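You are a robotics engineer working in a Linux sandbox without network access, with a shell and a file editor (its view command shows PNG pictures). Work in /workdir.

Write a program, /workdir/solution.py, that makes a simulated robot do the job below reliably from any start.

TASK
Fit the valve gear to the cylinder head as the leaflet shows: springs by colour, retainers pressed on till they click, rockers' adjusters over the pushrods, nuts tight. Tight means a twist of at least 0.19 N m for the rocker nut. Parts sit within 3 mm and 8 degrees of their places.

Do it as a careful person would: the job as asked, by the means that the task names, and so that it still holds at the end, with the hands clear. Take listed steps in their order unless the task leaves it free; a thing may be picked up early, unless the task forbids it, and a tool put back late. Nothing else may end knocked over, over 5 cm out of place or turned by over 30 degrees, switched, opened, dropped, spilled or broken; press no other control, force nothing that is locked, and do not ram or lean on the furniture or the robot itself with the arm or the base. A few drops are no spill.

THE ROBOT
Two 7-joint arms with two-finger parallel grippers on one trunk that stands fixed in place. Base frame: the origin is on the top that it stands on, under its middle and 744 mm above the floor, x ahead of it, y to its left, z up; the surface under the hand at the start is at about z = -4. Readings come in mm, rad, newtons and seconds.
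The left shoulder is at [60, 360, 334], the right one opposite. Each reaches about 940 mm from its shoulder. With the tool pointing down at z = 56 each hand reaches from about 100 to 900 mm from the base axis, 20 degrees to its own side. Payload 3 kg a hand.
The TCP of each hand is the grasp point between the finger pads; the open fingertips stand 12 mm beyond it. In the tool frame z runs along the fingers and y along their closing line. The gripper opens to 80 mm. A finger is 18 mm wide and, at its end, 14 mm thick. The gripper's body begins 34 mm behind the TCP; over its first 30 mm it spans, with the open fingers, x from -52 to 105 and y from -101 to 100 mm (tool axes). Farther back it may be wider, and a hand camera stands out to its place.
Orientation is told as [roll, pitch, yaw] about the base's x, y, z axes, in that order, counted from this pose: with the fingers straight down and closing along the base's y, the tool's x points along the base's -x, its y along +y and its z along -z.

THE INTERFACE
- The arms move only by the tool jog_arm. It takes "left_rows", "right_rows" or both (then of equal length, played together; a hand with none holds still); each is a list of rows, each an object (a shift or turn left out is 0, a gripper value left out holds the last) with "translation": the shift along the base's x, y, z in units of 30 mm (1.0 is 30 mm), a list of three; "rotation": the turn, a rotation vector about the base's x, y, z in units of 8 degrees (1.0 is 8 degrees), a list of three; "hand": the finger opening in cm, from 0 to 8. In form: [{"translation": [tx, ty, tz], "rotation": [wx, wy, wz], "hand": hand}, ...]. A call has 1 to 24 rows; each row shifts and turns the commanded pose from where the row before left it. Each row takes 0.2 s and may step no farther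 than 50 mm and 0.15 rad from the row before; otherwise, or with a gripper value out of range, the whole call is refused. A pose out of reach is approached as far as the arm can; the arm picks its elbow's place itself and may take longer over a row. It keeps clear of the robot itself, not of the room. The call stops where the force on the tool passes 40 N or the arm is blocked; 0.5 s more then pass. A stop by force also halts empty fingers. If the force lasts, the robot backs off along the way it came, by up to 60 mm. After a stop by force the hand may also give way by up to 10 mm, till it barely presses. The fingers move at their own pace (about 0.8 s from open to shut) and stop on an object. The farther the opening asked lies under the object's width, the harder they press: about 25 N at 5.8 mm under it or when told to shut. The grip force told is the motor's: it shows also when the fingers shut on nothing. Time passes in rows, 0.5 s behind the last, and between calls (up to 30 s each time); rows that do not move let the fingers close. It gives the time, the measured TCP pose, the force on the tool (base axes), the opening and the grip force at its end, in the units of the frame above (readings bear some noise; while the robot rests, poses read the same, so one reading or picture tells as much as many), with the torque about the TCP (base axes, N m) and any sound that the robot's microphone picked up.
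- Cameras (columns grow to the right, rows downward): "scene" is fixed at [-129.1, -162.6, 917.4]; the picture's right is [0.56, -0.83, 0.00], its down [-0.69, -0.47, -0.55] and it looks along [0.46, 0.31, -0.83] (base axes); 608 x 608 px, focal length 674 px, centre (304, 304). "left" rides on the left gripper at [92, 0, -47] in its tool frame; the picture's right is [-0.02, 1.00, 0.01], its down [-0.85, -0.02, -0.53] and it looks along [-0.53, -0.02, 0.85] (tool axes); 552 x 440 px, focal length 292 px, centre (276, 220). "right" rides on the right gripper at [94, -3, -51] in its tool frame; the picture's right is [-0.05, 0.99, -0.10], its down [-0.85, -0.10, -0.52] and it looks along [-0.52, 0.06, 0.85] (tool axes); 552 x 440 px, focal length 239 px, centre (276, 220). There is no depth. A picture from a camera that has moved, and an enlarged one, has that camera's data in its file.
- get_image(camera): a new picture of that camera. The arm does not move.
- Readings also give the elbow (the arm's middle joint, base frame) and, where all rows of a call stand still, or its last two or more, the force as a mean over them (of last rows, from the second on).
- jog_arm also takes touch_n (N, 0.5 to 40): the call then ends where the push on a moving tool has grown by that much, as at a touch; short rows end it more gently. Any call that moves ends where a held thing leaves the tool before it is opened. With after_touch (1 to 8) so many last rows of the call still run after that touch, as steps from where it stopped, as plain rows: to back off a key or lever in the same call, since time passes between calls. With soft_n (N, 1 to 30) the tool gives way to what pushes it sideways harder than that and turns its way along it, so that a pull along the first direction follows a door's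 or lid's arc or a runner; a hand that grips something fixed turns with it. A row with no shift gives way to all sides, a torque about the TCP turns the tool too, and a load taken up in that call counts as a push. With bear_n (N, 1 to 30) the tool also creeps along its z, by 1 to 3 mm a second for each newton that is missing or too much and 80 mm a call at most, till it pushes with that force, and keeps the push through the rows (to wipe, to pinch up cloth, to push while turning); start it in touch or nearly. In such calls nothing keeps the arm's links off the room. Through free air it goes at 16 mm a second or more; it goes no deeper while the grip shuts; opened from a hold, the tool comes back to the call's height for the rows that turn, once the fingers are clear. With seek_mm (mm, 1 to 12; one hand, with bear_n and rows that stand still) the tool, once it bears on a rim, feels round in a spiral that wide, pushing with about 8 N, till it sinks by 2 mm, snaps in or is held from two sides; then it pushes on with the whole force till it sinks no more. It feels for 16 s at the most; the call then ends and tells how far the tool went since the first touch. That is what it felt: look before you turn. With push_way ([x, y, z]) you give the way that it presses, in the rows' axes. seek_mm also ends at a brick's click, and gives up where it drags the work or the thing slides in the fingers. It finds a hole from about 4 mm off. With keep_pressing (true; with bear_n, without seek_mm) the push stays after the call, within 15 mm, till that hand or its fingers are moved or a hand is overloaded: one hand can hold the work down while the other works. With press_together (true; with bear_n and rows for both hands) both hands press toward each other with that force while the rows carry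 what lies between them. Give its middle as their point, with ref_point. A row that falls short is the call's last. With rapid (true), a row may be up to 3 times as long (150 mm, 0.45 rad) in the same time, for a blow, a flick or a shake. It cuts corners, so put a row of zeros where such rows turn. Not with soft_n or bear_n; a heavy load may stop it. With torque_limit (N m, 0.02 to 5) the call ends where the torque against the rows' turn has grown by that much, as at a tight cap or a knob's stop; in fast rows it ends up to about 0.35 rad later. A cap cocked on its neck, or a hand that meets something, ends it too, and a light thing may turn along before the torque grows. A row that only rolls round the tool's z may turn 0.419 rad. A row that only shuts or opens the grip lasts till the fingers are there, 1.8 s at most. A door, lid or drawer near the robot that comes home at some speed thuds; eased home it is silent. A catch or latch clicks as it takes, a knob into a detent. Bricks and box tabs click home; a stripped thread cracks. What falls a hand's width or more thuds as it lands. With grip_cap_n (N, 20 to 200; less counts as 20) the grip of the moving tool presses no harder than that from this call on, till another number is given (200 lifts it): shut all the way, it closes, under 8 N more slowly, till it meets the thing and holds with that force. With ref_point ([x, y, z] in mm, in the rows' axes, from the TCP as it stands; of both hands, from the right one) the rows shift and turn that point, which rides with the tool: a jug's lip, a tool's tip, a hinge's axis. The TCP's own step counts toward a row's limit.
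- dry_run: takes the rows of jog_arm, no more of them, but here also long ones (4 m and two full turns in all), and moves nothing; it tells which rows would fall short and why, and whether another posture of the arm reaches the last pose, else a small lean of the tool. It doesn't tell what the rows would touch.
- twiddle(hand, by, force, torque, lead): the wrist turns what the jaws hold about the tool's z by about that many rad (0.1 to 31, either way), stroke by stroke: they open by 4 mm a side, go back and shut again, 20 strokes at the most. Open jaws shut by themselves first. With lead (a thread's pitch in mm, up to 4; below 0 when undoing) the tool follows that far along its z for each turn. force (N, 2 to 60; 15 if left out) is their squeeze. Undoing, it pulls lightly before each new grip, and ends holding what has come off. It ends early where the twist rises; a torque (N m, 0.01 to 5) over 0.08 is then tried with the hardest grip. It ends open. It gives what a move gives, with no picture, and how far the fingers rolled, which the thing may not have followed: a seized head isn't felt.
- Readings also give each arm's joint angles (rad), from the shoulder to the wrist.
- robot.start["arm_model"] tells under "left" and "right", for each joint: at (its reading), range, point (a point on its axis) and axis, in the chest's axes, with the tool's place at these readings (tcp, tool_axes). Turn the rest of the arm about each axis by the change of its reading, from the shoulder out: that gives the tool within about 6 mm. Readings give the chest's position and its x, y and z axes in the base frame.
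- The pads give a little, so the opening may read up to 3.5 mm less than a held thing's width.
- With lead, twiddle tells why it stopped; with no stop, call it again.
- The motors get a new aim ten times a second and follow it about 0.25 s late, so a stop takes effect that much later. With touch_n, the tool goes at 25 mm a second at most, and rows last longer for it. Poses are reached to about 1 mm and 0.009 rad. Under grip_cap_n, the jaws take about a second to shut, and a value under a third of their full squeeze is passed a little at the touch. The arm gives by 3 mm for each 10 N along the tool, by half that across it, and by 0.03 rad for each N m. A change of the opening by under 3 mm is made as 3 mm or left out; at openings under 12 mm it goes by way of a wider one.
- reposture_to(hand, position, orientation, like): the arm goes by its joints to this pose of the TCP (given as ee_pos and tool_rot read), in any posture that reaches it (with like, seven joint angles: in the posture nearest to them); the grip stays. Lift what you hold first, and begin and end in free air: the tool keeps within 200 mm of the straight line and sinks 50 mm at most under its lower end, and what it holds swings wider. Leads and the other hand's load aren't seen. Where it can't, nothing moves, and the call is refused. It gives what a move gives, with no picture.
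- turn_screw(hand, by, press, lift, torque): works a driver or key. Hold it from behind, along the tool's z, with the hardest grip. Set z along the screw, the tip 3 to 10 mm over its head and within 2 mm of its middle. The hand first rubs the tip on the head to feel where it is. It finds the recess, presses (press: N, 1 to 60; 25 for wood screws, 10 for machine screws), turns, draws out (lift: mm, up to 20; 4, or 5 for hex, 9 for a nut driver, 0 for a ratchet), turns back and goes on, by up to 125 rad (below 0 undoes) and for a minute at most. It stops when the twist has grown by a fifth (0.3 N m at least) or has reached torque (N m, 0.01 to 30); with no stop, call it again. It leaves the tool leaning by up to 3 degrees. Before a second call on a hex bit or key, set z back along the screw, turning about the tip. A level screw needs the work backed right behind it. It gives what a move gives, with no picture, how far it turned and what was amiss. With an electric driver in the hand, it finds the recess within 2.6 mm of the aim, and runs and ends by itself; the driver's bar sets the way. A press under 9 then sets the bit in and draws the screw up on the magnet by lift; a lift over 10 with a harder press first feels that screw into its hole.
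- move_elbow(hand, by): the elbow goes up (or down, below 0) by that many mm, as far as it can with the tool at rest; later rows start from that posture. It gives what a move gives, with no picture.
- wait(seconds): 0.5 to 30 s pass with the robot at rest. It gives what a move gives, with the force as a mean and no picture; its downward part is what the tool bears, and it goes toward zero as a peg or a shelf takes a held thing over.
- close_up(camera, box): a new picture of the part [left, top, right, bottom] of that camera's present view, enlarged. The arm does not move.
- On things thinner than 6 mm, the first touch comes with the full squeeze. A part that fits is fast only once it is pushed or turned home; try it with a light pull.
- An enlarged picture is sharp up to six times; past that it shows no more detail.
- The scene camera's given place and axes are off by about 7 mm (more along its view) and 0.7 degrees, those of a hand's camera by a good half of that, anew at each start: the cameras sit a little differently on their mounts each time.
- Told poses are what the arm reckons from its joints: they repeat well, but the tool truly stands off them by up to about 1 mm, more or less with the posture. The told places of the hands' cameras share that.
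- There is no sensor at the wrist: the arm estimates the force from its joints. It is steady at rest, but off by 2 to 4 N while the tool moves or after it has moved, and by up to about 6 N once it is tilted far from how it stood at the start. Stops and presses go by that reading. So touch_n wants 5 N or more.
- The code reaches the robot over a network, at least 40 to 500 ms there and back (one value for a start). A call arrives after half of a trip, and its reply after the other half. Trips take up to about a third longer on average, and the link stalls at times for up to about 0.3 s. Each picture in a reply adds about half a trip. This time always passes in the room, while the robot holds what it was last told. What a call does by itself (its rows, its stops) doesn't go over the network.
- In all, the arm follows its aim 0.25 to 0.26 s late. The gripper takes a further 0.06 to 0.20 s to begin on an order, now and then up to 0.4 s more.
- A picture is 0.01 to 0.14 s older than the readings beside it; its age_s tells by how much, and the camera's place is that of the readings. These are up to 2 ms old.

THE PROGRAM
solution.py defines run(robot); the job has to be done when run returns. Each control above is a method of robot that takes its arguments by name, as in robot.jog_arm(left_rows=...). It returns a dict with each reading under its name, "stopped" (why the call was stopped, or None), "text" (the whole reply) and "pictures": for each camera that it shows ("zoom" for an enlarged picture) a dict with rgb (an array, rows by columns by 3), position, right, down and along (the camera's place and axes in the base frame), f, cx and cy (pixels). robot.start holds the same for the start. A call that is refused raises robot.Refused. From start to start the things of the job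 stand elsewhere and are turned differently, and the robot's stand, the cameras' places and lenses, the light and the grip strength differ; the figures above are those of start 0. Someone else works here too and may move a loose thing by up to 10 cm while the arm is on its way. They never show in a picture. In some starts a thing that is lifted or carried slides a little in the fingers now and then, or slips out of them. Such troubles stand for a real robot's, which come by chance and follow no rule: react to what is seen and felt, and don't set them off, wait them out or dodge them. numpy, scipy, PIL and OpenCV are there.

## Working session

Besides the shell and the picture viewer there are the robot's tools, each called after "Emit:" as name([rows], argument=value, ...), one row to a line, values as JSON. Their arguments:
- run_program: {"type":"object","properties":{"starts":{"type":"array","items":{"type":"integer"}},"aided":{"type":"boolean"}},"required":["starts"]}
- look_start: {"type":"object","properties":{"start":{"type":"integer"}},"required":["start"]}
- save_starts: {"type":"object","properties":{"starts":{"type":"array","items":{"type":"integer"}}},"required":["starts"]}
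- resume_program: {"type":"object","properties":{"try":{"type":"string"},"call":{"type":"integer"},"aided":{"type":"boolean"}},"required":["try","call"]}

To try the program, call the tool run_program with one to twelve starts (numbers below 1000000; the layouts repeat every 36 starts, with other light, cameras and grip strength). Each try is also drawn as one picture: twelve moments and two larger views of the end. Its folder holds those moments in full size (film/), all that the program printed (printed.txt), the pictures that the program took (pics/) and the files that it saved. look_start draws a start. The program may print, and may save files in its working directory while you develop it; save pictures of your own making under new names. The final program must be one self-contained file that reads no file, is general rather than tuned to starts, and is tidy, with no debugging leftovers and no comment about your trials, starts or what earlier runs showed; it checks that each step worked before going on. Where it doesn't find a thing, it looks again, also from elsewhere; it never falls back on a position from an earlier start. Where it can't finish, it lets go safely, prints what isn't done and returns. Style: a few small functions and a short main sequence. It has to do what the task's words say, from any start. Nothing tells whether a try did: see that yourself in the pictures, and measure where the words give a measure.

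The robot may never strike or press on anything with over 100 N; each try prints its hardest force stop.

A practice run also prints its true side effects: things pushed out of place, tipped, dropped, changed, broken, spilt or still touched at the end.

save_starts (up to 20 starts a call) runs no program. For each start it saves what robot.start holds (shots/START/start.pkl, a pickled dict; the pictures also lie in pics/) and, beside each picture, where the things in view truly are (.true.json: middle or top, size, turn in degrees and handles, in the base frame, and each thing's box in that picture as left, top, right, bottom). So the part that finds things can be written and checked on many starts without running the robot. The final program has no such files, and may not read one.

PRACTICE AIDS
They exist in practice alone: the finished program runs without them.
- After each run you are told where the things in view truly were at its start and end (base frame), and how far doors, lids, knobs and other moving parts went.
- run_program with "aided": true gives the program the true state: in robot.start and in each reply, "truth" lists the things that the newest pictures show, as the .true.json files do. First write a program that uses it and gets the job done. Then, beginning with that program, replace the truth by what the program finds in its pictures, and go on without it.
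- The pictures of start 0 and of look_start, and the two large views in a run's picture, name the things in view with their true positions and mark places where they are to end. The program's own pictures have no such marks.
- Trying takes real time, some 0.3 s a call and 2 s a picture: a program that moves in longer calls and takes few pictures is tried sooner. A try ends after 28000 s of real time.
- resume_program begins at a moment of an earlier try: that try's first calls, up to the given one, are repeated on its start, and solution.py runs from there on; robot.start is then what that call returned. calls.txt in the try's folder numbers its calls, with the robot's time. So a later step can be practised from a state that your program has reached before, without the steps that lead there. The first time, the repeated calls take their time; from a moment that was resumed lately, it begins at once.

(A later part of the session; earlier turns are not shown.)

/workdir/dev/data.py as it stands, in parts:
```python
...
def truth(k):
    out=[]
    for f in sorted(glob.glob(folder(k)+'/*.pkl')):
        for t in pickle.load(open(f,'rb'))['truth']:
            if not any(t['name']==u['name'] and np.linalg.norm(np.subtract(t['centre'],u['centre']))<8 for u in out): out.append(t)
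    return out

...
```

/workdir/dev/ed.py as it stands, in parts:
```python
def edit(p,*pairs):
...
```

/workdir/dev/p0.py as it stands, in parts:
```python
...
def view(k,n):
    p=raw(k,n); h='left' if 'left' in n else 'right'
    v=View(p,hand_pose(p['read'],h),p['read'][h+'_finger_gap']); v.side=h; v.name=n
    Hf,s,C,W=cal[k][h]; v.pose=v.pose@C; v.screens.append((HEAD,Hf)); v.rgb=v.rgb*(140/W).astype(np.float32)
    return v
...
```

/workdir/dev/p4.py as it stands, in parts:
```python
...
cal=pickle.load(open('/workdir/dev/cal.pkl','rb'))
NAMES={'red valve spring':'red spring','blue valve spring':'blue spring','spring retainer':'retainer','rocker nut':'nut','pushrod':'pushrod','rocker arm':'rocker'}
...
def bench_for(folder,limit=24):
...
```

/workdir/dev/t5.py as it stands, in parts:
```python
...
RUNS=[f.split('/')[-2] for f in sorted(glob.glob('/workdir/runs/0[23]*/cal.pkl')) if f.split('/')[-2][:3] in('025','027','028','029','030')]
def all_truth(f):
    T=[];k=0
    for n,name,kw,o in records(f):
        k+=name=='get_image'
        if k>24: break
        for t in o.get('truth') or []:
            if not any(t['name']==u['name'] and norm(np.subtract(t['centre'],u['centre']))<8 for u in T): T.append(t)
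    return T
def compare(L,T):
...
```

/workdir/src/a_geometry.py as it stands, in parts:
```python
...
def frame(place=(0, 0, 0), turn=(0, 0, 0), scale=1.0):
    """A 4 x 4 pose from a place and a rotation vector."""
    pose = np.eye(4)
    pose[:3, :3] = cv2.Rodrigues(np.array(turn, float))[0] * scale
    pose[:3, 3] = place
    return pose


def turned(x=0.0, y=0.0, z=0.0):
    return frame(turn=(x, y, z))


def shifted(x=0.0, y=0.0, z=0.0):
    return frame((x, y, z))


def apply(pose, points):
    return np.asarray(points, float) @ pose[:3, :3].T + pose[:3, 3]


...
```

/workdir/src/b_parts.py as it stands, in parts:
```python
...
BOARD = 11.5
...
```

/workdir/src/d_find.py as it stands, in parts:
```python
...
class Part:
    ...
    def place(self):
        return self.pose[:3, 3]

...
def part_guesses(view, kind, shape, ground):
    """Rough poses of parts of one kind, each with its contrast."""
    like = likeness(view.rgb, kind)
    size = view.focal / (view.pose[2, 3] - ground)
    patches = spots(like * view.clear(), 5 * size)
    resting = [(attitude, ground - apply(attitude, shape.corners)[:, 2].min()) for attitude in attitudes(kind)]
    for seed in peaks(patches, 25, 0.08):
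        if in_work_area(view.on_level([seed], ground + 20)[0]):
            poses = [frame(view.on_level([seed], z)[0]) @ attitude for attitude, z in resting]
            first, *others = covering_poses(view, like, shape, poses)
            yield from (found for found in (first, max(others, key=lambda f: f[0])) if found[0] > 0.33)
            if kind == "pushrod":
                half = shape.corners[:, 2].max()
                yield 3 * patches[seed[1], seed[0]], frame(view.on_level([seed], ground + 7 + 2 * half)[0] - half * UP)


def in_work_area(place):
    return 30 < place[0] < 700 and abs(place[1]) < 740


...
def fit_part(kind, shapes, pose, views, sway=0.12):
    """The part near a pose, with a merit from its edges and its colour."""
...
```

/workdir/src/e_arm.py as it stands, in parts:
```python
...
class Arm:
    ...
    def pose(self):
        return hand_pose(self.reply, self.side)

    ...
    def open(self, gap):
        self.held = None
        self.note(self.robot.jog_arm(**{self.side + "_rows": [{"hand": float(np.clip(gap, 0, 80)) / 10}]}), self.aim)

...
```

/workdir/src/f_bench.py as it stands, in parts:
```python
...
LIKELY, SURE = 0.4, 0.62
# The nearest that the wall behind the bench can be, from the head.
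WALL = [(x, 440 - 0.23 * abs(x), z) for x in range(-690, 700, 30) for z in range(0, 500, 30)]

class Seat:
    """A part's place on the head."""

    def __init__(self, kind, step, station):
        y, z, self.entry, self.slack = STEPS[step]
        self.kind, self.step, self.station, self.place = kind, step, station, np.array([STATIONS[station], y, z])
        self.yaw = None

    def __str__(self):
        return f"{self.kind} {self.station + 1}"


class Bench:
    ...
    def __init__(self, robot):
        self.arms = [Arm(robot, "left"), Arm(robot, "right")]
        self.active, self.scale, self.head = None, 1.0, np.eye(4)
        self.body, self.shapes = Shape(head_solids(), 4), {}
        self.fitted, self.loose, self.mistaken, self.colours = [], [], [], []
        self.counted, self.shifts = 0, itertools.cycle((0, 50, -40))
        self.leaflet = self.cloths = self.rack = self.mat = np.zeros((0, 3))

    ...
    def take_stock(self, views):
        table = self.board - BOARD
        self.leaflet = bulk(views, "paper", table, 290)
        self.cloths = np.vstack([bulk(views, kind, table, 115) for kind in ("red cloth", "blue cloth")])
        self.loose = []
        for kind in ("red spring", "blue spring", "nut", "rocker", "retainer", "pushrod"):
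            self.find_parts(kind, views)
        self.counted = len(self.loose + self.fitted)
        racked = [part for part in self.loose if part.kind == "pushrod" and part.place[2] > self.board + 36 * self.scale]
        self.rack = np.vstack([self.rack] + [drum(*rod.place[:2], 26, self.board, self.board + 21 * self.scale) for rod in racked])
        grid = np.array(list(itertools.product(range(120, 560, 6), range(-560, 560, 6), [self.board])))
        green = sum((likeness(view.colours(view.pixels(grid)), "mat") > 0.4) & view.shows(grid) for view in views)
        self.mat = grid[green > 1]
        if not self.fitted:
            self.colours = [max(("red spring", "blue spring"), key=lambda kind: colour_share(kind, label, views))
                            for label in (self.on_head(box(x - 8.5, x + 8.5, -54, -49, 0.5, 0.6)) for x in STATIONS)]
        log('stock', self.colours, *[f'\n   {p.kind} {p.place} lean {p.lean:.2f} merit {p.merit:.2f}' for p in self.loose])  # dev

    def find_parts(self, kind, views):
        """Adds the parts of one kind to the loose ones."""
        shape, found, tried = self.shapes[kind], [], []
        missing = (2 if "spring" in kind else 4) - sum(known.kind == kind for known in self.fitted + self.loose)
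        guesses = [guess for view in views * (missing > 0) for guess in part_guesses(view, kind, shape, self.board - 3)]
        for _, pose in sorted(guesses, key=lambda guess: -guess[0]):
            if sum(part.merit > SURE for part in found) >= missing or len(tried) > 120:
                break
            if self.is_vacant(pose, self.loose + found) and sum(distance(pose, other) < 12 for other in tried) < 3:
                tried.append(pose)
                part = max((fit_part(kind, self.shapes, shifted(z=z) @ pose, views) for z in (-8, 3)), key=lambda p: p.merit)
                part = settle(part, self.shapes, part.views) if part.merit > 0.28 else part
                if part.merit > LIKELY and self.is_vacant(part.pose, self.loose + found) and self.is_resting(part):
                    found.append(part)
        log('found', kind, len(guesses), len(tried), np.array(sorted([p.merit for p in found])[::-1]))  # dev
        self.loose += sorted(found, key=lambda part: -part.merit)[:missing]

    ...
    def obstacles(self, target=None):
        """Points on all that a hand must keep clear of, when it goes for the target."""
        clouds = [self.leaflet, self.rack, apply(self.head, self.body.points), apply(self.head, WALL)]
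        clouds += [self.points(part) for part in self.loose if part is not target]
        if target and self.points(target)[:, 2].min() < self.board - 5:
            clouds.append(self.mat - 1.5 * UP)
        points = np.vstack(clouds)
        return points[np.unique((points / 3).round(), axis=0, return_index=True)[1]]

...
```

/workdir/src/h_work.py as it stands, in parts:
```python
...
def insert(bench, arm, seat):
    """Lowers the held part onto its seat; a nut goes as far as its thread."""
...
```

```bash
cd /workdir && for f in mk.py wrap.py ed.py p4.py data.py g1.py t1.py t2.py t5.py t6.py tile.py s.sh lg.sh; do echo "=== $f"; cat dev/$f; done; ls runs | tr '\n' ' '
```

```text
=== mk.py
# mk.py [RUN STATE [only-expression]] -> dev solution.py
import sys,glob,zlib,base64,pickle
s=''.join(open(f).read() for f in sorted(glob.glob('/workdir/src/*.py')))+open('/workdir/dev/wrap.py').read()
a=sys.argv[1:]
if a and a[0]!='-':
    b=open(f'/workdir/runs/{a[0]}/state_{a[1]}.pkl','rb').read(); print('call',pickle.loads(b)['call'])
    s+=f'_STATE = {base64.b64encode(zlib.compress(b))!r}\n'
if len(a)>2: s+=f'_ONLY = lambda b, seat: {a[2]}\n'
open('/workdir/solution.py','w').write(s)
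import re,ast,builtins
src=''.join(open(f).read() for f in sorted(glob.glob('/workdir/src/*.py')))
have=set(re.findall(r'def (\w+)',src))|{n.attr for n in ast.walk(ast.parse(src)) if isinstance(n,ast.Attribute) and isinstance(n.ctx,ast.Store)}|{'KEEP_OUT','PARKED'}
for o,at in set(re.findall(r'\b(bench|arm|seat|part|grip|view|self|held|active|seen)\.(\w+)',src)):
    if at not in have: print('LINT attr',o,at)
T=ast.parse(src); names=set(dir(builtins))|{'log','trouble'}
for n in ast.walk(T):
    if isinstance(n,ast.Name) and isinstance(n.ctx,ast.Store): names.add(n.id)
    if isinstance(n,(ast.FunctionDef,ast.ClassDef)): names.add(n.name)
    if isinstance(n,ast.arg): names.add(n.arg)
    if isinstance(n,ast.alias): names.add(n.asname or n.name)
for n in {n.id for n in ast.walk(T) if isinstance(n,ast.Name)}-names: print('LINT name',n)
import symtable
top=symtable.symtable(src,'s','exec'); G={x.get_name() for x in top.get_symbols() if x.is_assigned() or x.is_imported()}|set(dir(builtins))|{'log','trouble'}
def walk(t):
    for x in t.get_symbols():
        if x.is_global() and x.get_name() not in G: print('LINT global',t.get_name(),x.get_name())
    for c in t.get_children(): walk(c)
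walk(top)
=== wrap.py


# ======== dev recorder (not part of the final program)
import pickle as _pk, time as _tm, traceback as _tb, builtins as _bi
_real_run = run
_LOG = None
def log(*a):
    if _LOG: _bi.print(*a, file=_LOG, flush=True)
class _Rec:
    def __init__(s, robot):
        s._r = robot; s.start = robot.start; s.Refused = robot.Refused; s.n = 0
        s.f = open('replies.pkl', 'wb'); s.save('start', {}, robot.start)
    def save(s, name, k, o):
        d = dict(o); d['pictures'] = {c: {a: b for a, b in p.items() if a != 'rgb'} for c, p in (o.get('pictures') or {}).items()}
        _pk.dump((s.n, name, k, d), s.f); s.f.flush()
    def __getattr__(s, name):
        def call(**k):
            try:
                o = getattr(s._r, name)(**k)
            except s._r.Refused as e:
                s.n += 1; s.save(name, k, {'refused': str(e)}); log(f'  #{s.n} {name} REFUSED {e}'); raise
            s.n += 1; s.save(name, k, o)
            h = k.get('hand') or k.get('camera') or ('left' if 'left_rows' in k else 'right')
            extra = [l[:150] for l in o['text'].split('\n') if not l.startswith(('left_', 'right_', 'chest', 'time_s', 'left joints', 'right joints'))]
            kk = {a: b for a, b in k.items() if not a.endswith('_rows') and a not in ('hand', 'camera')}
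            if h + '_ee_pos' in o and name != 'get_image':
                log(f"  #{s.n} {name[:3]} {h[0]} t={o['time_s']} {kk or ''} {o[h+'_ee_pos']} {o[h+'_tool_rot']} F{o[h+'_wrist_force']} Tz{o[h+'_torque'][2]} g{o[h+'_finger_gap']}/{o[h+'_grasp_force']}", *extra)
            else:
                log(f'  #{s.n} {name} {h[0]}', *(extra if name == 'dry_run' else []))
            if h + '_ee_pos' in o: s.last = o
            if name == 'get_image' and o.get('truth') and _KIND and h != 'scene' and s.last[h + '_finger_gap'] > 3:
                T = [t for t in o['truth'] if _NAMES.get(t['name']) == _KIND[-1]]
                T = sorted(T, key=lambda t: norm(np.subtract(t['centre'], s.last[h + '_ee_pos'])[:2]))[:1]
                log('     TRUE', *[(t['centre'], t['yaw'], t['tilt']) for t in T])
            return o
        return call
def run(robot):
    global _LOG
    _LOG = open('log.txt', 'w'); np.set_printoptions(precision=2, suppress=True, linewidth=200)
    globals()['print'] = lambda *a: (log('PRINT', *a), a[0].startswith('Stopped') and _bi.print(a[0]) if isinstance(a[0], str) else 0)
    try:
        _real_run(_Rec(robot))
    except Exception:
        log(_tb.format_exc()); _bi.print('CRASH', _tb.format_exc().split('\n')[-2])
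    log('cpu', _tm.process_time())

_KIND = []
_NAMES = {'red valve spring':'red spring','blue valve spring':'blue spring','spring retainer':'retainer','rocker nut':'nut','pushrod':'pushrod','rocker arm':'rocker'}
_fill, _prepare = fill, prepare
def fill(b, seat):
    if any((f.step, f.station) == (seat.step, seat.station) for f in b.fitted): return
    skip = '_ONLY' in globals() and not _ONLY(b, seat)
    if skip and _KIND: return
    _KIND.append(seat.kind); n = b.arms[0].robot.n
    log('=====', seat, 'call', n, 't', b.active.reply['time_s'])
    d = {k: getattr(b, k) for k in ('head', 'scale', 'leaflet', 'cloths', 'rack', 'mat', 'colours', 'counted')}
    d.update(loose=[(p.kind, p.pose, p.merit) for p in b.loose], fitted=[(f.kind, f.step, f.station) for f in b.fitted], active=b.arms.index(b.active), call=n, **{a.side: (a.mount, a.gain) for a in b.arms})
    _pk.dump(d, open(f'state_{seat.step}{seat.station + 1}.pkl', 'wb'))
    if len(_KIND) == 1: _pk.dump(d, open('cal.pkl', 'wb'))
    if not skip: _fill(b, seat)
def prepare(b):
    if '_STATE' not in globals(): return _prepare(b)
    import base64, zlib
    d = _pk.loads(zlib.decompress(base64.b64decode(_STATE))); vars(b).update(d)
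    b.loose = [Part(*p) for p in d['loose']]; b.active = b.arms[d['active']]; b.shapes = part_shapes(b.scale); b.record([Seat(*f) for f in d['fitted']])
    for a in b.arms: a.mount, a.gain = d[a.side]
_stand_clear = stand_clear
def stand_clear(b):
    _stand_clear(b)
    r = b.arms[0].robot; c = r.start['pictures'].get('scene') or r.get_image(camera='scene')['pictures']['scene']
    for name, P in (('leaflet', b.leaflet[b.leaflet[:, 2] < 240]), ('end', apply(b.head, b.body.corners))):
        if (name == 'end') == bool(b.fitted) and len(P):
            q = (P - c['position']) @ np.c_[c['right'], c['down'], c['along']]; px = np.clip(q[:, :2] / q[:, 2:] * c['f'] + (c['cx'], c['cy']), 0, 607)
            cv2.imwrite(name + '.png', r.close_up(camera='scene', box=[*px.min(0).astype(int).tolist(), *px.max(0).astype(int).tolist()])['pictures']['zoom']['rgb'][..., ::-1])
=== ed.py
def edit(p,*pairs):
    p='/workdir/src/'+p.split('/')[-1]; s=open(p).read()
    for a,b in pairs:
        if isinstance(a,tuple):
            i=s.index(a[0]); j=s.index(a[1],i) if a[1] else len(s); s=s[:i]+b+s[j:]
        else:
            assert a in s,a
            s=s.replace(a,b)
    open(p,'w').write(s)
=== p4.py
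from data import *
import os
load_src(globals(),'g')
log=print
cal=pickle.load(open('/workdir/dev/cal.pkl','rb'))
NAMES={'red valve spring':'red spring','blue valve spring':'blue spring','spring retainer':'retainer','rocker nut':'nut','pushrod':'pushrod','rocker arm':'rocker'}
class Dummy: pass
def bench_for(folder,limit=24):
    k=int(folder.split('start')[1])%36; R=records(folder); r=Dummy(); r.start=R[0][3]; b=Bench(r)
    if os.path.exists(f'/workdir/runs/{folder}/cal.pkl'):
        c=pickle.load(open(f'/workdir/runs/{folder}/cal.pkl','rb')); b.head=c['head']; s=c['scale']
        for a in b.arms: a.mount,a.gain=c[a.side]
    else:
        Hf,s,_,_=cal[k]['left']; b.head=frame(Hf[:3,3],yaw_of(Hf)*UP)
        for a in b.arms: a.mount=cal[k][a.side][2]; a.gain=np.float32(140/cal[k][a.side][3])
    b.scale=s; b.shapes=part_shapes(s); b.record([])
    A={a.side:a for a in b.arms}; V=[]; T=[]
    for n,name,kw,o in R:
        if 'left_ee_pos' in o: last=o
        if name=='get_image' and len(V)<limit:
            h=kw['camera']; V.append(b.corrected(A[h],View(with_rgb(o)['pictures'][h],hand_pose(last,h),last[h+'_finger_gap']))); V[-1].n=n; V[-1].truth=o.get('truth')
        for t in o.get('truth') or []:
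            if len(V)<=24 and not any(t['name']==u['name'] and norm(np.subtract(t['centre'],u['centre']))<8 for u in T): T.append(t)
    return b,V,T or truth(k)
if __name__=='__main__':
    for f in sys.argv[1:]:
        print('==',f); b,V,T=bench_for(f); t0=time.time(); log=lambda *a: a[0]=='found' and print('  ',*a); b.take_stock(V[:16]); print('t',round(time.time()-t0),b.colours); used=[]
        pickle.dump({k:getattr(b,k) for k in ('leaflet','cloths','rack','mat','colours')}|dict(loose=[(p.kind,p.pose,p.merit) for p in b.loose]),open(f'/workdir/runs/{f}/stock.pkl','wb'))
        for t in T:
            if t['name'] in NAMES:
                m=[p for p in b.loose if p.kind==NAMES[t['name']] and norm((p.place-t['centre'])[:2])<6]; used+=m
                if not m or abs(np.degrees(m[0].lean)-t['tilt'])>10: print('BAD',t['name'],t['centre'],t['tilt'],[(p.place,round(np.degrees(p.lean)),round(p.merit,2)) for p in m])
        for p in b.loose:
            if p not in used and (p.kind not in ("nut","retainer") or p.lean>.1 or p.merit<.5): print('EXTRA',p.kind,p.place,round(p.lean,2),round(p.merit,2))
=== data.py
import sys,glob,pickle,time
sys.path.insert(0,'/workdir/dev')
from tile import tile
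import numpy as np
np.set_printoptions(precision=2,suppress=True,linewidth=200)
def load_src(g,upto='z'):
    for f in sorted(glob.glob('/workdir/src/*.py')):
        if f.split('/')[-1][0]<=upto: exec(compile(open(f).read(),f,'exec'),g)
def folder(k): return [d for n in ('009','010','011','012') for d in glob.glob(f'/workdir/runs/{n}_start{k}')][0]
def raw(k,n): return pickle.load(open(f'{folder(k)}/{n}.pkl','rb'))
def truth(k):
    out=[]
    for f in sorted(glob.glob(folder(k)+'/*.pkl')):
        for t in pickle.load(open(f,'rb'))['truth']:
            if not any(t['name']==u['name'] and np.linalg.norm(np.subtract(t['centre'],u['centre']))<8 for u in out): out.append(t)
    return out

def draw(v,items,k=2,screens=True,crop=None,text=()):
    import cv2
    im=cv2.resize(np.clip(v.rgb,0,255).astype(np.uint8),None,fx=k,fy=k,interpolation=cv2.INTER_CUBIC)
    keep=v.screens
    if not screens: v.screens=[]
    allp=[]
    for i,(sh,T) in enumerate(items):
        P=v.outline(sh,T)[0]; px=v.pixels(P@T[:3,:3].T+T[:3,3]); allp+=list(px)
        for p in px: cv2.circle(im,tuple(((p+.5)*k-.5).round().astype(int)),0 if k<2 else 1,(255,0,255),-1)
        if text and len(px): cv2.putText(im,text[i],tuple((px.min(0)*k).astype(int)),0,.45,(255,255,255),1)
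    v.screens=keep
    if crop and allp:
        a=np.maximum(np.min(allp,0)-crop,0)*k; b=(np.max(allp,0)+crop)*k
        im=im[int(a[1]):int(b[1]),int(a[0]):int(b[0])]
    return np.ascontiguousarray(im)
def records(folder):
    import cv2
    out=[]; f=open(f'/workdir/runs/{folder}/replies.pkl','rb')
    while True:
        try: out.append(pickle.load(f))
        except Exception: break
    files=sorted(glob.glob(f'/workdir/runs/{folder}/pics/*.png'),key=lambda n:int(n.split('/')[-1].split('_')[0]))
    files=[n for n in files if int(n.split('/')[-1].split('_')[0])>0]
    for r,n in zip([r for r in out if r[1] in('get_image','close_up')],files): r[3]['file']=n
    return out
def with_rgb(o):
    import cv2
    o=dict(o)
    if 'file' in o: o['pictures']={c:dict(p,rgb=cv2.imread(o['file'])[...,::-1].copy()) for c,p in o['pictures'].items()}
    return o
=== g1.py
from p4 import *
log=lambda *a:None
Arm.can_follow=lambda s,p:True
Bench.use=lambda s,a:setattr(s,'active',a)
import heapq
def sim(b):
    for step,st in itertools.product(STEPS,range(4)):
        seat=Seat(b.colours[st] if step=='spring' else step,step,st)
        for it in range(5):
            t0=time.time(); C=[]; globals()['log']=sys.modules['p4'].log=lambda *a:C.append(a[1])
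            try:
                arm,goal,gap,grip=plan_pick(b,seat); p=grip.part; b.loose.remove(p); arm.held=grip.held; arm.reply=dict(arm.reply,**{arm.side+'_finger_gap':gap-10})
                s=f'{seat} {arm.side[0]} {p.place.round()} lean {p.lean:.2f} tilt {np.arccos(min(1,goal[2,2])):.2f} gap {gap:.0f} held {grip.held.place.round(1)} {grip.held.lean:.2f}'
                hand=REGRIP+min(fitting_cost(b,o,seat) for o in b.arms)
                if is_ready(arm.held) and fitting_cost(b,arm,seat,arm.held)<hand:
                    g=plan_drop(b,fitting_hands(b,arm,seat,arm.held)); b.record(b.fitted+[seat])
                    if C[0]>7 or C[1]>8 or '-v' in sys.argv: print(s,'FIT yaw',round(yaw_of(inv(b.head)@g),2),np.array(C),round(time.time()-t0,1))
                    break
                g=plan_drop(b,resting_hands(b,arm,seat)); q=Part(p.kind,g@arm.held.pose); up=frame(q.place)@squared(q,UP); up=shifted(z=b.board-apply(up,b.shapes[p.kind].corners)[:,2].min())@up
                b.loose.append(Part(p.kind,up,.7)); print(s,'REST',q.place.round(),round(q.lean,2),np.array(C),round(time.time()-t0,1))
            except Trouble as e: print(seat,'TROUBLE',e,C,[(p.place,p.lean) for p in b.loose if p.kind==seat.kind]); break
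if __name__=='__main__':
  for f in sys.argv[1:]:
    if f=='-v': continue
    b,V,T=bench_for(f,0); d=pickle.load(open(f"runs/{f}/"+("stock.pkl" if os.path.exists(f"runs/{f}/stock.pkl") else "cal.pkl"),"rb")); vars(b).update(d); b.loose=[Part(*p) for p in d['loose']]; b.active=b.arms[0]
    print('==',f,b.head[:3,3],round(yaw_of(b.head),2),len(b.obstacles())); sim(b)
=== t1.py
from p4 import *
f,kind=sys.argv[1:3]; at=[float(a) for a in sys.argv[3:5]]
b,V,T=bench_for(f,16); d=pickle.load(open(f'runs/{f}/cal.pkl','rb')); b.leaflet=d['leaflet']
print([(t['centre'],t['yaw'],t['tilt']) for t in T if NAMES.get(t['name'])==kind and norm(np.subtract(t['centre'][:2],at))<25][:1], b.board, b.scale)
sh=b.shapes[kind]
G=[(c,p,v.n) for v in V for c,p in part_guesses(v,kind,sh,b.board-3)]
G.sort(key=lambda g:-g[0]); best=Part(kind,frame((*at,b.board+5)),0,sorted(V,key=lambda v:norm(v.pose[:2,3]-at))[:4]); k=0
for i,(c,p,n) in enumerate(G):
    if norm(p[:2,3]-at)<25 and k<6:
        k+=1; q=max((fit_part(kind, b.shapes, shifted(z=z) @ p, V) for z in (-8, 3)), key=lambda p: p.merit)
        s=settle(q,b.shapes,q.views); best=max(best,s,key=lambda p:p.merit)
        print(i,len(G),round(c,2),p[:3,3],n,round(q.merit,2),s.place,round(s.lean,2),round(s.merit,2),b.is_resting(s),b.is_vacant(s.pose,[]))
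tile([draw(v,[(sh,best.pose)],4,crop=14) for v in best.views],'view/t.png',4)
=== t2.py
from p4 import *
f=sys.argv[1]; at=[float(a) for a in sys.argv[2:4]]
b,V,T=bench_for(f,16); d=pickle.load(open(f'runs/{f}/cal.pkl','rb')); vars(b).update(d); b.loose=[Part(*p) for p in d['loose']]; b.active=b.arms[0]
p=min(b.loose,key=lambda p:norm(p.place[:2]-at)); print(p.kind,p.place,p.pose[:3,1],b.board,b.head[:3,3])
L=b.leaflet[abs(b.leaflet[:,1]-p.place[1])<100]; print([(int(z),int(L[abs(L[:,2]-z)<1][:,0].min())) for z in np.unique(L[:,2])[::3]])
for full in (0,1):
    b.record([Seat('red spring' if s=='spring' else s,s,k) for s in ('spring','retainer','pushrod') for k in range(4)]*full)
    H=apply(b.head,b.body.points); O=b.obstacles(p); rows=[]
    for g in grips(b,p):
        for a in b.arms:
            if a.strain(g.hand)<np.inf: rows.append((clearance(b,a,g.hand,g.width+6,O),clearance(b,a,g.hand,g.width+6,H),clearance(b,a,g.hand,g.width+6,b.leaflet),g.cost,a.strain(g.hand),yaw_of(g.hand),*g.hand[:3,2],*g.held.place))
    rows.sort(reverse=True); print(np.array(rows[:5]))
vs=sorted(V,key=lambda v:distance(v.pose,p.pose))[:2]
tile([draw(v,[(b.shapes[p.kind],p.pose)],1) for v in vs],'view/t.png',2)
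=== t5.py
from p4 import *
from scipy.stats import theilslopes
RUNS=[f.split('/')[-2] for f in sorted(glob.glob('/workdir/runs/0[23]*/cal.pkl')) if f.split('/')[-2][:3] in('025','027','028','029','030')]
def all_truth(f):
    T=[];k=0
    for n,name,kw,o in records(f):
        k+=name=='get_image'
        if k>24: break
        for t in o.get('truth') or []:
            if not any(t['name']==u['name'] and norm(np.subtract(t['centre'],u['centre']))<8 for u in T): T.append(t)
    return T
def compare(L,T):
    used=[];out=[]
    for t in T:
        if t['name'] in NAMES:
            m=[p for p in L if p.kind==NAMES[t['name']] and norm((p.place-t['centre'])[:2])<6]; used+=m
            tilt=t['tilt'] if NAMES[t['name']] in('rocker','nut') else min(t['tilt'],180-t['tilt'])
            if not m or abs(np.degrees(m[0].lean)-tilt)>14: out.append(f"BAD {NAMES[t['name']]} {t['centre']} {t['tilt']} {[(round(np.degrees(p.lean)),round(float(p.merit),2)) for p in m]}")
    for p in L:
        if p not in used and (sum(NAMES.get(t['name'])==p.kind for t in T)>=(2 if 'spring' in p.kind else 4) or p.lean>.1 or p.merit<.5): out.append(f'EXTRA {p.kind} {p.place.round()} {p.lean:.2f} {p.merit:.2f}')
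    return out
if __name__=='__main__':
  for f in RUNS:
    d=pickle.load(open(f'runs/{f}/cal.pkl','rb')); L=[Part(*p) for p in d['loose']]; P=d['leaflet']
    ys=np.unique(P[:,1]); xs=[P[P[:,1]==y,0].min() for y in ys]; m,c=theilslopes(xs,ys,method='joint')[:2]
    print(f[:3],f[9:],len(L),''.join(c[0] for c in d['colours']),f'yaw {-np.degrees(np.arctan(m)):.0f} foot {c*np.cos(np.arctan(m)):.0f} y {ys[0]:.0f}..{ys[-1]:.0f}',*compare(L,all_truth(f)))
=== t6.py
from p4 import *
C=[('028_start40','retainer',250,520,2),('028_start40','nut',214,-73,17),('028_start40','retainer',158,423,15),('028_start48','retainer',283,339,7),('028_start52','retainer',138,456,-2),('029_start53','retainer',147,199,4),('030_start65','retainer',263,354,9),('028_start46','retainer',118,491,2),('028_start50','retainer',206,248,10),('029_start59','rocker',268,-492,22),('029_start60','rocker',498,-283,16),('030_start71','retainer',175,296,-1),('030_start68','nut',173,371,15),('030_start64','nut',200,-235,13),('029_start59','nut',325,-542,7),('030_start61','nut',209,-152,7)]
ims=[]
for f,kind,*at in C:
    b,V,T=bench_for(f,16); at=np.array(at,float); sh=b.shapes[kind]
    vs=[v for v in sorted(V,key=lambda v:norm(v.pose[:3,3]-at)) if v.shows(at[None])[0]][:4]
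    G=[c for v in vs for c,p in part_guesses(v,kind,sh,b.board-3) if norm((p[:3,3]-at)[:2])<12]
    p=fit_part(kind,b.shapes,frame(at),V,0); r,g,bb=np.log((np.median(vs[0].colours(vs[0].pixels(drum(*at[:2],8.5,at[2]+4,at[2]+4))),0)+10)/150)
    print(f[9:],kind,at,'guess',np.array(sorted(G)[::-1][:3]),'merit',round(p.merit,2),'con',np.array([contrast(kind,sh,p.pose,v) for v in p.views]),np.array([r-g,g-bb,(r+g+bb)/3]))
    for v in vs[:1]+vs[2:3]:
        ims.append(cv2.resize(np.uint8(np.clip(cv2.getRectSubPix(v.rgb,(80,80),tuple(map(float,v.pixels(at)))),0,255)),None,fx=2,fy=2))
tile(ims,'view/t.png',8)
=== tile.py
import sys
from PIL import Image
def tile(files,out,cols=2,scale=1.0):
    ims=[Image.open(f).convert('RGB') if isinstance(f,str) else Image.fromarray(f) for f in files]
    ims=[i.resize((int(i.width*scale),int(i.height*scale)),Image.LANCZOS) for i in ims]
    w=max(i.width for i in ims);h=max(i.height for i in ims)
    W=Image.new('RGB',(w*cols,h*((len(ims)+cols-1)//cols)))
    for k,i in enumerate(ims): W.paste(i,(w*(k%cols),h*(k//cols)))
    W.save(out)
if __name__=='__main__':
    tile(sys.argv[3:],'/workdir/view/t.png',int(sys.argv[1]),float(sys.argv[2]))
=== s.sh
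#!/bin/sh
# high-level log of a run
grep -v '^  #\|^   [a-z]\|^found\|^ranked\|^calibrate' /workdir/runs/$1/log.txt | sed 's/  */ /g; s/\[ /[/g; s/ \]/]/g; s/\.0\([],]\)/\1/g' | tr '\n' '|' | sed 's/|=====/\n=====/g; s/|PICK/\nPICK/g; s/|INSERT/\nINSERT/g; s/|SET/\nSET/g; s/|PRINT/\nPRINT/g'; echo
=== lg.sh
#!/bin/sh
sed "s/stops so far[^N]*N//; s/; the commanded pose now lies on the row's line, as far along as [a-z ]*//; s/; the commanded pose is now the m[a-z ]*//; s/the force on the tool changed by as much as was asked/touch/; s/, ('valve gear leaflet'[^)]*)//; s/ (\(left\|right\) hand)//" /workdir/runs/$1/log.txt | grep -v get_image
004_start0 005_start0 006_start0 007_start0 008_start0 009_start1 009_start10 009_start11 009_start13 009_start2 009_start3 010_start0 010_start12 010_start14 010_start15 010_start16 010_start17 010_start4 010_start5 010_start6 010_start7 010_start8 010_start9 011_start18 011_start19 011_start20 011_start21 011_start22 011_start23 011_start24 011_start25 011_start26 011_start27 011_start28 011_start29 012_start30 012_start31 012_start32 012_start33 012_start34 012_start35 013_start0 014_start0 015_start2 015_start5 015_start7 016_start0 017_start0 018_start0 019_start0 020_start0 021_start0 022_start0 023_start0 024_start37 024_start38 024_start39 024_start43 025_start36 025_start38 025_start39 026_start1 026_start10 026_start13 026_start2 026_start27 026_start7 027_start1 027_start10 027_start13 027_start2 027_start27 027_start7 028_start40 028_start41 028_start42 028_start44 028_start45 028_start46 028_start47 028_start48 028_start49 028_start50 028_start51 028_start52 029_start42 029_start45 029_start53 029_start54 029_start55 029_start56 029_start57 029_start58 029_start59 029_start60 030_start61 030_start62 030_start64 030_start65 030_start66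 030_start67 030_start68 030_start69 030_start70 030_start71 
```

View /workdir/start0/pics/000_scene.png

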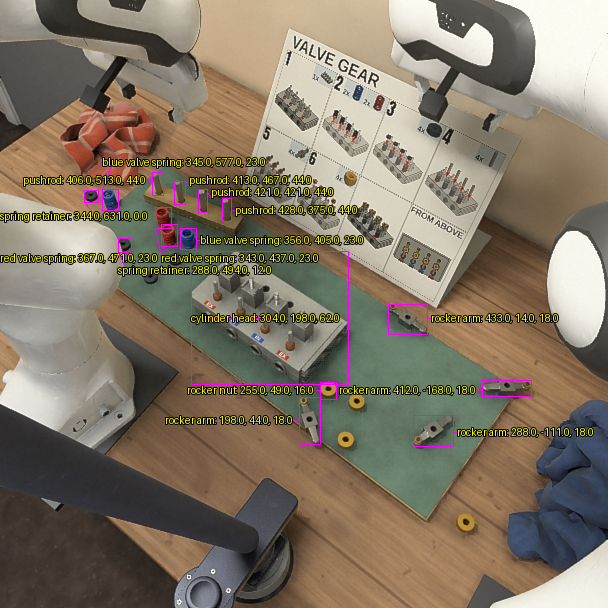

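```bash
cd /workdir && export OMP_NUM_THREADS=1 OPENBLAS_NUM_THREADS=1 && cat > dev/w1.py <<'E'
from t5 import *
seen=set()
for f in RUNS:
    k=int(f.split('start')[1])%36
    if k in seen: continue
    seen.add(k)
    d=pickle.load(open(f'runs/{f}/cal.pkl','rb')); T=all_truth(f)+truth(k)
    M=d['mat'][:,:2]; (cx,cy),(w,h),a=cv2.minAreaRect(np.float32(M))
    if w>h: w,h,a=h,w,a-90
    o={t['name']:t for t in T if t['name'] not in NAMES}
    print(k,f'mat {cx:.0f},{cy:.0f} {w:.0f}x{h:.0f} {a:.0f}','|',*[f"{n.split()[-1][:5]} {t['centre'][0]:.0f},{t['centre'][1]:.0f} {t['yaw']:.0f};" for n,t in sorted(o.items())])
E
python3 dev/w1.py
```

```text
0 mat 327,196 250x740 -4 | head 304,198 -93;
2 mat 303,148 258x792 0 | head 287,134 -91;
3 mat 322,91 248x760 -7 | head 284,94 -26;
1 mat 321,121 245x769 -2 | head 298,130 -92;
10 mat 295,86 249x737 2 | head 264,85 -88;
13 mat 293,155 248x772 5 | head 254,143 -77;
27 mat 341,-77 254x777 5 | head 309,-80 -85;
7 mat 349,190 256x742 2 | head 327,217 -94;
4 mat 335,63 249x772 -3 | head 293,71 -91;
5 mat 361,113 261x765 -10 | head 341,120 -102;
8 mat 330,38 262x792 -4 | head 296,40 -94;
11 mat 294,109 240x786 0 | head 263,110 -90;
12 mat 351,49 245x773 -7 | head 330,59 -92;
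14 mat 326,145 248x759 -7 | head 300,138 -101;
15 mat 349,-60 248x790 9 | head 318,-65 -81;
16 mat 347,103 256x784 2 | head 315,89 -85;
6 mat 315,-115 256x787 14 | head 283,-123 -76;
9 mat 332,-113 251x752 11 | head 308,-119 -80;
17 mat 350,-180 256x771 12 | head 322,-172 -73;
18 mat 324,90 258x741 -4 | head 301,81 -99;
19 mat 344,35 255x777 -8 | head 312,39 -98;
20 mat 334,-84 257x796 2 | head 301,-85 -88;
21 mat 336,-5 252x738 -0 | head 310,-21 -96;
22 mat 355,-91 261x775 12 | head 333,-96 -76;
23 mat 331,-118 244x774 7 | head 312,-104 -71;
24 mat 337,15 260x792 3 | head 305,0 -87;
25 mat 349,210 261x705 -3 | head 317,237 -93;
26 mat 343,-154 255x757 8 | head 323,-125 -161;
28 mat 310,27 259x776 3 | head 247,16 103;
29 mat 326,-15 251x776 5 | head 333,-63 15;
30 mat 325,-149 258x783 6 | head 278,-128 -26;
31 mat 361,-173 253x745 12 | head 339,-179 -75;
32 mat 337,130 249x777 8 | head 314,134 -92;
33 mat 332,-109 249x747 8 | head 305,-106 -87;
34 mat 359,-73 251x743 10 | head 298,-29 -167;
35 mat 350,12 262x763 -3 | head 328,6 -97;
```

```bash
cd /workdir && export OMP_NUM_THREADS=1 OPENBLAS_NUM_THREADS=1 && cat > /tmp/e.py <<'E'
import sys; sys.path.insert(0,'/workdir/dev')
from ed import edit
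edit('f_bench.py',
 (("# The nearest that the wall","\n\nclass Seat"),'''# The nearest that the wall behind the bench can be, in the axes of the mat.
WALL = [(700 - 0.05 * abs(y), y, z) for y in range(-780, 790, 30) for z in range(0, 500, 30)]
'''),
 ("self.leaflet = self.cloths = self.rack = self.mat = np.zeros((0, 3))","self.leaflet = self.cloths = self.rack = self.mat = self.wall = np.zeros((0, 3))"),
 ("        self.mat = grid[green > 1]\n","""        self.mat = grid[green > 1]
        self.wall = apply(turned(z=np.radians((cv2.minAreaRect(np.float32(self.mat[:, :2]))[2] + 45) % 90 - 45)), WALL)
"""),
 ("apply(self.head, self.body.points), apply(self.head, WALL)]","self.wall, apply(self.head, self.body.points)]"),
 ("part_guesses(view, kind, shape, self.board - 3)]","part_guesses(view, kind, shape, self.board)]"),
 ("for _, pose in sorted(guesses, key","for _, pose, eye in sorted(guesses, key"),
 ("part = max((fit_part(kind, self.shapes, shifted(z=z) @ pose, views) for z in (-8, 3)), key=lambda p: p.merit)",
  "lower = frame((pose[:3, 3] - eye) * BOARD / (eye[2] - pose[2, 3])) @ pose\n                part = max((fit_part(kind, self.shapes, start, views) for start in (pose, lower)), key=lambda p: p.merit)"),
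 ("guesses = [guess for view in views","guesses = [(*guess, view.pose[:3, 3]) for view in views"),
)
edit('d_find.py',
 ("ground + 7 + 2 * half","ground + 4 + 2 * half"),
 ("    return 30 < place[0] < 700 and abs(place[1]) < 740\n","""    on_foot_plate = place[0] < 165 and abs(abs(place[1]) - 360) < 85
    return 30 < place[0] < 700 and abs(place[1]) < 740 and not on_foot_plate
"""),
)
E
python3 /tmp/e.py; sed -i "s/'rack', 'mat', 'colours'/'rack', 'mat', 'wall', 'colours'/" dev/wrap.py
cat > dev/r1.py <<'E'
# stock regression: r1.py [substring...]; writes runs/X/stock.pkl
from t5 import *
import p4, multiprocessing as mp
def one(f):
    p4.log=lambda *a:None
    b,V,T=bench_for(f,16); t0=time.time(); b.take_stock(V)
    pickle.dump({k:getattr(b,k) for k in ('leaflet','cloths','rack','mat','wall','colours')}|dict(loose=[(p.kind,p.pose,p.merit) for p in b.loose]),open(f'/workdir/runs/{f}/stock.pkl','wb'))
    return ' '.join([f[:3],f[9:],str(len(b.loose)),''.join(c[0] for c in b.colours),f't{time.time()-t0:.0f}',f'min {min(p.merit for p in b.loose):.2f}',*compare(b.loose,all_truth(f))])
if __name__=='__main__':
    R=[f for f in RUNS if (not sys.argv[1:] or f[9:] in sys.argv[1:]) and f not in('028_start42','028_start45')]
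    with mp.Pool(2) as P:
        for s in P.imap(one,R): print(s,flush=True)
E
python3 dev/mk.py; (python3 dev/r1.py > /tmp/r1.txt 2>&1 &) ; sleep 60; cat /tmp/r1.txt
```

```text
025 36 19 rbbr t27 min 0.51
025 38 20 rbbr t24 min 0.55
025 39 20 rbbr t27 min 0.48
027 1 20 rbbr t25 min 0.59
```

Emit:
run_program(starts=[36,44,48,50], aided=true)

```text
start 36: the program ran to its end; ended at 2061 s after 1063 calls; force stops 1, the hardest at 59 N; side effects: none; picture: runs/031_start36/film.png
truly, at the start (base frame, mm): cylinder head middle [304.0, 198.0, 62.0], turned -93.0 degrees; red valve spring middle [343.0, 437.0, 23.0], turned 136.0 degrees; pushrod middle [428.0, 375.0, 44.0], turned -155.0 degrees; rocker arm middle [433.0, 14.0, 18.0], turned -5.0 degrees; blue valve spring middle [345.0, 577.0, 23.0], turned 102.0 degrees; pushrod middle [421.0, 421.0, 44.0], turned -40.0 degrees; rocker arm middle [288.0, -111.0, 18.0], turned 70.0 degrees; blue valve spring middle [356.0, 405.0, 23.0], turned 26.0 degrees; pushrod middle [413.0, 467.0, 44.0], turned 107.0 degrees; rocker arm middle [198.0, 44.0, 18.0], turned -38.0 degrees; red valve spring middle [367.0, 471.0, 23.0], turned -150.0 degrees; pushrod middle [406.0, 513.0, 44.0], turned 33.0 degrees; rocker arm middle [412.0, -168.0, 18.0], turned -144.0 degrees; spring retainer middle [344.0, 631.0, 0.0], turned -122.0 degrees; rocker nut middle [255.0, 49.0, 16.0], turned -142.0 degrees; spring retainer middle [288.0, 494.0, 12.0], turned -97.0 degrees
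truly, at the end (base frame, mm): cylinder head middle [304.0, 200.0, 61.0], turned -93.0 degrees; red valve spring middle [268.0, 129.0, 66.0], turned 117.0 degrees; pushrod middle [333.0, 222.0, 60.0], turned 80.0 degrees; rocker arm middle [299.0, 127.0, 98.0], turned -94.0 degrees; blue valve spring middle [274.0, 226.0, 66.0], turned -110.0 degrees; pushrod middle [331.0, 174.0, 60.0], turned -149.0 degrees; rocker arm middle [304.0, 224.0, 98.0], turned -93.0 degrees; blue valve spring middle [271.0, 177.0, 66.0], turned 43.0 degrees; pushrod middle [328.0, 126.0, 60.0], turned -43.0 degrees; rocker arm middle [300.0, 176.0, 98.0], turned -94.0 degrees; red valve spring middle [276.0, 274.0, 66.0], turned -18.0 degrees; pushrod middle [336.0, 271.0, 60.0], turned -89.0 degrees; rocker arm middle [307.0, 273.0, 98.0], turned -93.0 degrees; spring retainer middle [277.0, 274.0, 86.0], turned 86.0 degrees; rocker nut middle [304.0, 224.0, 113.0], turned -124.0 degrees; spring retainer middle [274.0, 226.0, 86.0], turned 114.0 degrees
Stopped, as nut 4 could not be fitted. Not done:

start 44: the program ran to its end; ended at 494 s after 298 calls; force stops 0; side effects: none; picture: runs/031_start44/film.png
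truly, at the start (base frame, mm): cylinder head middle [296.0, 40.0, 73.0], turned -94.0 degrees; red valve spring middle [373.0, 227.0, 29.0], turned 178.0 degrees; pushrod middle [454.0, 222.0, 53.0], turned -38.0 degrees; rocker arm middle [195.0, -22.0, 24.0], turned 143.0 degrees; blue valve spring middle [354.0, 302.0, 29.0], turned -22.0 degrees; pushrod middle [445.0, 275.0, 53.0], turned -170.0 degrees; rocker arm middle [178.0, -237.0, 24.0], turned -57.0 degrees; blue valve spring middle [345.0, 256.0, 29.0], turned 148.0 degrees; pushrod middle [437.0, 328.0, 53.0], turned -89.0 degrees; rocker arm middle [367.0, -150.0, 24.0], turned -106.0 degrees; red valve spring middle [350.0, 393.0, 29.0], turned -143.0 degrees; pushrod middle [428.0, 380.0, 53.0], turned 154.0 degrees; rocker arm middle [335.0, -342.0, 24.0], turned -177.0 degrees; spring retainer middle [273.0, 395.0, 16.0], turned -16.0 degrees; rocker nut middle [199.0, -85.0, 21.0], turned 38.0 degrees; spring retainer middle [289.0, 343.0, 16.0], turned 165.0 degrees
truly, at the end (base frame, mm): cylinder head middle [296.0, 40.0, 73.0], turned -94.0 degrees; pushrod middle [454.0, 222.0, 53.0], turned -38.0 degrees; rocker arm middle [195.0, -22.0, 24.0], turned 143.0 degrees; blue valve spring middle [262.0, 71.0, 78.0], turned -71.0 degrees; pushrod middle [445.0, 275.0, 53.0], turned -170.0 degrees; blue valve spring middle [258.0, 15.0, 78.0], turned 174.0 degrees; pushrod middle [437.0, 328.0, 53.0], turned -89.0 degrees; rocker arm middle [367.0, -150.0, 24.0], turned -106.0 degrees; red valve spring middle [265.0, 126.0, 78.0], turned -117.0 degrees; pushrod middle [428.0, 380.0, 53.0], turned 154.0 degrees; rocker arm middle [335.0, -342.0, 24.0], turned -177.0 degrees; spring retainer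 middle [318.0, 275.0, 16.0], turned -61.0 degrees; spring retainer middle [289.0, 343.0, 16.0], turned 165.0 degrees; spring retainer middle [367.0, -236.0, 16.0], turned -98.0 degrees; spring retainer middle [266.0, 126.0, 102.0], turned 176.0 degrees; blue work t-shirt middle [363.0, -504.0, 44.0], its own corners (two of the hem, then the upper outer ends) [[360.0, -410.0, 3.0], [381.0, -516.0, 1.0], [239.0, -416.0, 12.0], [426.0, -439.0, 1.0]], the middle of its top edge [324.0, -612.0, 5.0], 12% lying open
Stopped, as retainer 2 could not be fitted. Not done:

start 48: the program ran to its end; ended at 676 s after 381 calls; force stops 2, the hardest at 117 N; side effects: none; picture: runs/031_start48/film.png
truly, at the start (base frame, mm): cylinder head middle [330.0, 59.0, 61.0], turned -92.0 degrees; red valve spring middle [410.0, 272.0, 20.0], turned -59.0 degrees; pushrod middle [432.0, 216.0, 42.0], turned 4.0 degrees; rocker arm middle [342.0, -162.0, 14.0], turned -14.0 degrees; blue valve spring middle [434.0, 412.0, 20.0], turned -121.0 degrees; pushrod middle [452.0, 262.0, 42.0], turned 167.0 degrees; rocker arm middle [195.0, 21.0, 3.0], turned -164.0 degrees; blue valve spring middle [404.0, 319.0, 20.0], turned -108.0 degrees; pushrod middle [473.0, 309.0, 42.0], turned 83.0 degrees; rocker arm middle [397.0, -237.0, 14.0], turned -121.0 degrees; red valve spring middle [360.0, 219.0, 20.0], turned 148.0 degrees; pushrod middle [494.0, 355.0, 42.0], turned 42.0 degrees; rocker arm middle [157.0, -252.0, 3.0], turned -163.0 degrees; spring retainer middle [332.0, 517.0, -4.0], turned 44.0 degrees; rocker nut middle [227.0, -43.0, 12.0], turned -113.0 degrees; spring retainer middle [283.0, 339.0, 7.0], turned 53.0 degrees
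truly, at the end (base frame, mm): cylinder head middle [330.0, 59.0, 61.0], turned -92.0 degrees; red valve spring middle [293.0, -19.0, 66.0], turned -24.0 degrees; pushrod middle [432.0, 216.0, 42.0], turned 4.0 degrees; rocker arm middle [342.0, -162.0, 14.0], turned -14.0 degrees; blue valve spring middle [296.0, 86.0, 66.0], turned -34.0 degrees; pushrod middle [452.0, 262.0, 42.0], turned 167.0 degrees; rocker arm middle [195.0, 21.0, 3.0], turned -164.0 degrees; blue valve spring middle [294.0, 33.0, 66.0], turned -69.0 degrees; pushrod middle [473.0, 309.0, 42.0], turned 83.0 degrees; rocker arm middle [397.0, -237.0, 14.0], turned -121.0 degrees; red valve spring middle [298.0, 139.0, 66.0], turned -94.0 degrees; pushrod middle [494.0, 355.0, 42.0], turned 42.0 degrees; rocker arm middle [157.0, -252.0, 3.0], turned -163.0 degrees; spring retainer middle [299.0, 139.0, 89.0], turned 130.0 degrees; rocker nut middle [227.0, -43.0, 12.0], turned -113.0 degrees; spring retainer middle [283.0, 339.0, 7.0], turned 53.0 degrees
Stopped, as retainer 3 could not be fitted. Not done:

start 50: the program ran to its end; ended at 591 s after 467 calls; force stops 0; side effects: none; picture: runs/031_start50/film.png
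truly, at the start (base frame, mm): cylinder head middle [300.0, 138.0, 67.0], turned -101.0 degrees; red valve spring middle [385.0, 475.0, 27.0], turned 161.0 degrees; pushrod middle [458.0, 459.0, 49.0], turned -48.0 degrees; rocker arm middle [302.0, -105.0, 22.0], turned -40.0 degrees; blue valve spring middle [371.0, 301.0, 27.0], turned -23.0 degrees; pushrod middle [453.0, 411.0, 49.0], turned -38.0 degrees; rocker arm middle [221.0, -250.0, 10.0], turned -126.0 degrees; blue valve spring middle [351.0, 361.0, 27.0], turned 37.0 degrees; pushrod middle [448.0, 363.0, 49.0], turned 87.0 degrees; rocker arm middle [426.0, -169.0, 10.0], turned -180.0 degrees; red valve spring middle [384.0, 434.0, 27.0], turned 137.0 degrees; pushrod middle [443.0, 314.0, 49.0], turned -76.0 degrees; rocker arm middle [183.0, 10.0, 22.0], turned -90.0 degrees; spring retainer middle [342.0, 485.0, 15.0], turned -115.0 degrees; rocker nut middle [270.0, -43.0, 20.0], turned 57.0 degrees; spring retainer middle [250.0, 451.0, 15.0], turned 106.0 degrees
truly, at the end (base frame, mm): cylinder head middle [300.0, 138.0, 67.0], turned -101.0 degrees; red valve spring middle [282.0, 219.0, 72.0], turned 32.0 degrees; rocker arm middle [302.0, -105.0, 22.0], turned -40.0 degrees; blue valve spring middle [262.0, 119.0, 72.0], turned 7.0 degrees; pushrod middle [453.0, 411.0, 49.0], turned -38.0 degrees; blue valve spring middle [272.0, 169.0, 72.0], turned 61.0 degrees; pushrod middle [448.0, 363.0, 49.0], turned 87.0 degrees; rocker arm middle [426.0, -169.0, 10.0], turned -180.0 degrees; red valve spring middle [253.0, 70.0, 72.0], turned 143.0 degrees; pushrod middle [443.0, 314.0, 49.0], turned -76.0 degrees; rocker arm middle [183.0, 10.0, 22.0], turned -90.0 degrees; spring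 retainer middle [282.0, 219.0, 93.0], turned 80.0 degrees; rocker nut middle [270.0, -43.0, 20.0], turned 57.0 degrees; spring retainer middle [250.0, 451.0, 15.0], turned 106.0 degrees; rocker nut middle [194.0, -57.0, 20.0], turned 73.0 degrees; spring retainer middle [273.0, 169.0, 93.0], turned 140.0 degrees
Stopped, as retainer 3 could not be fitted. Not done:
```

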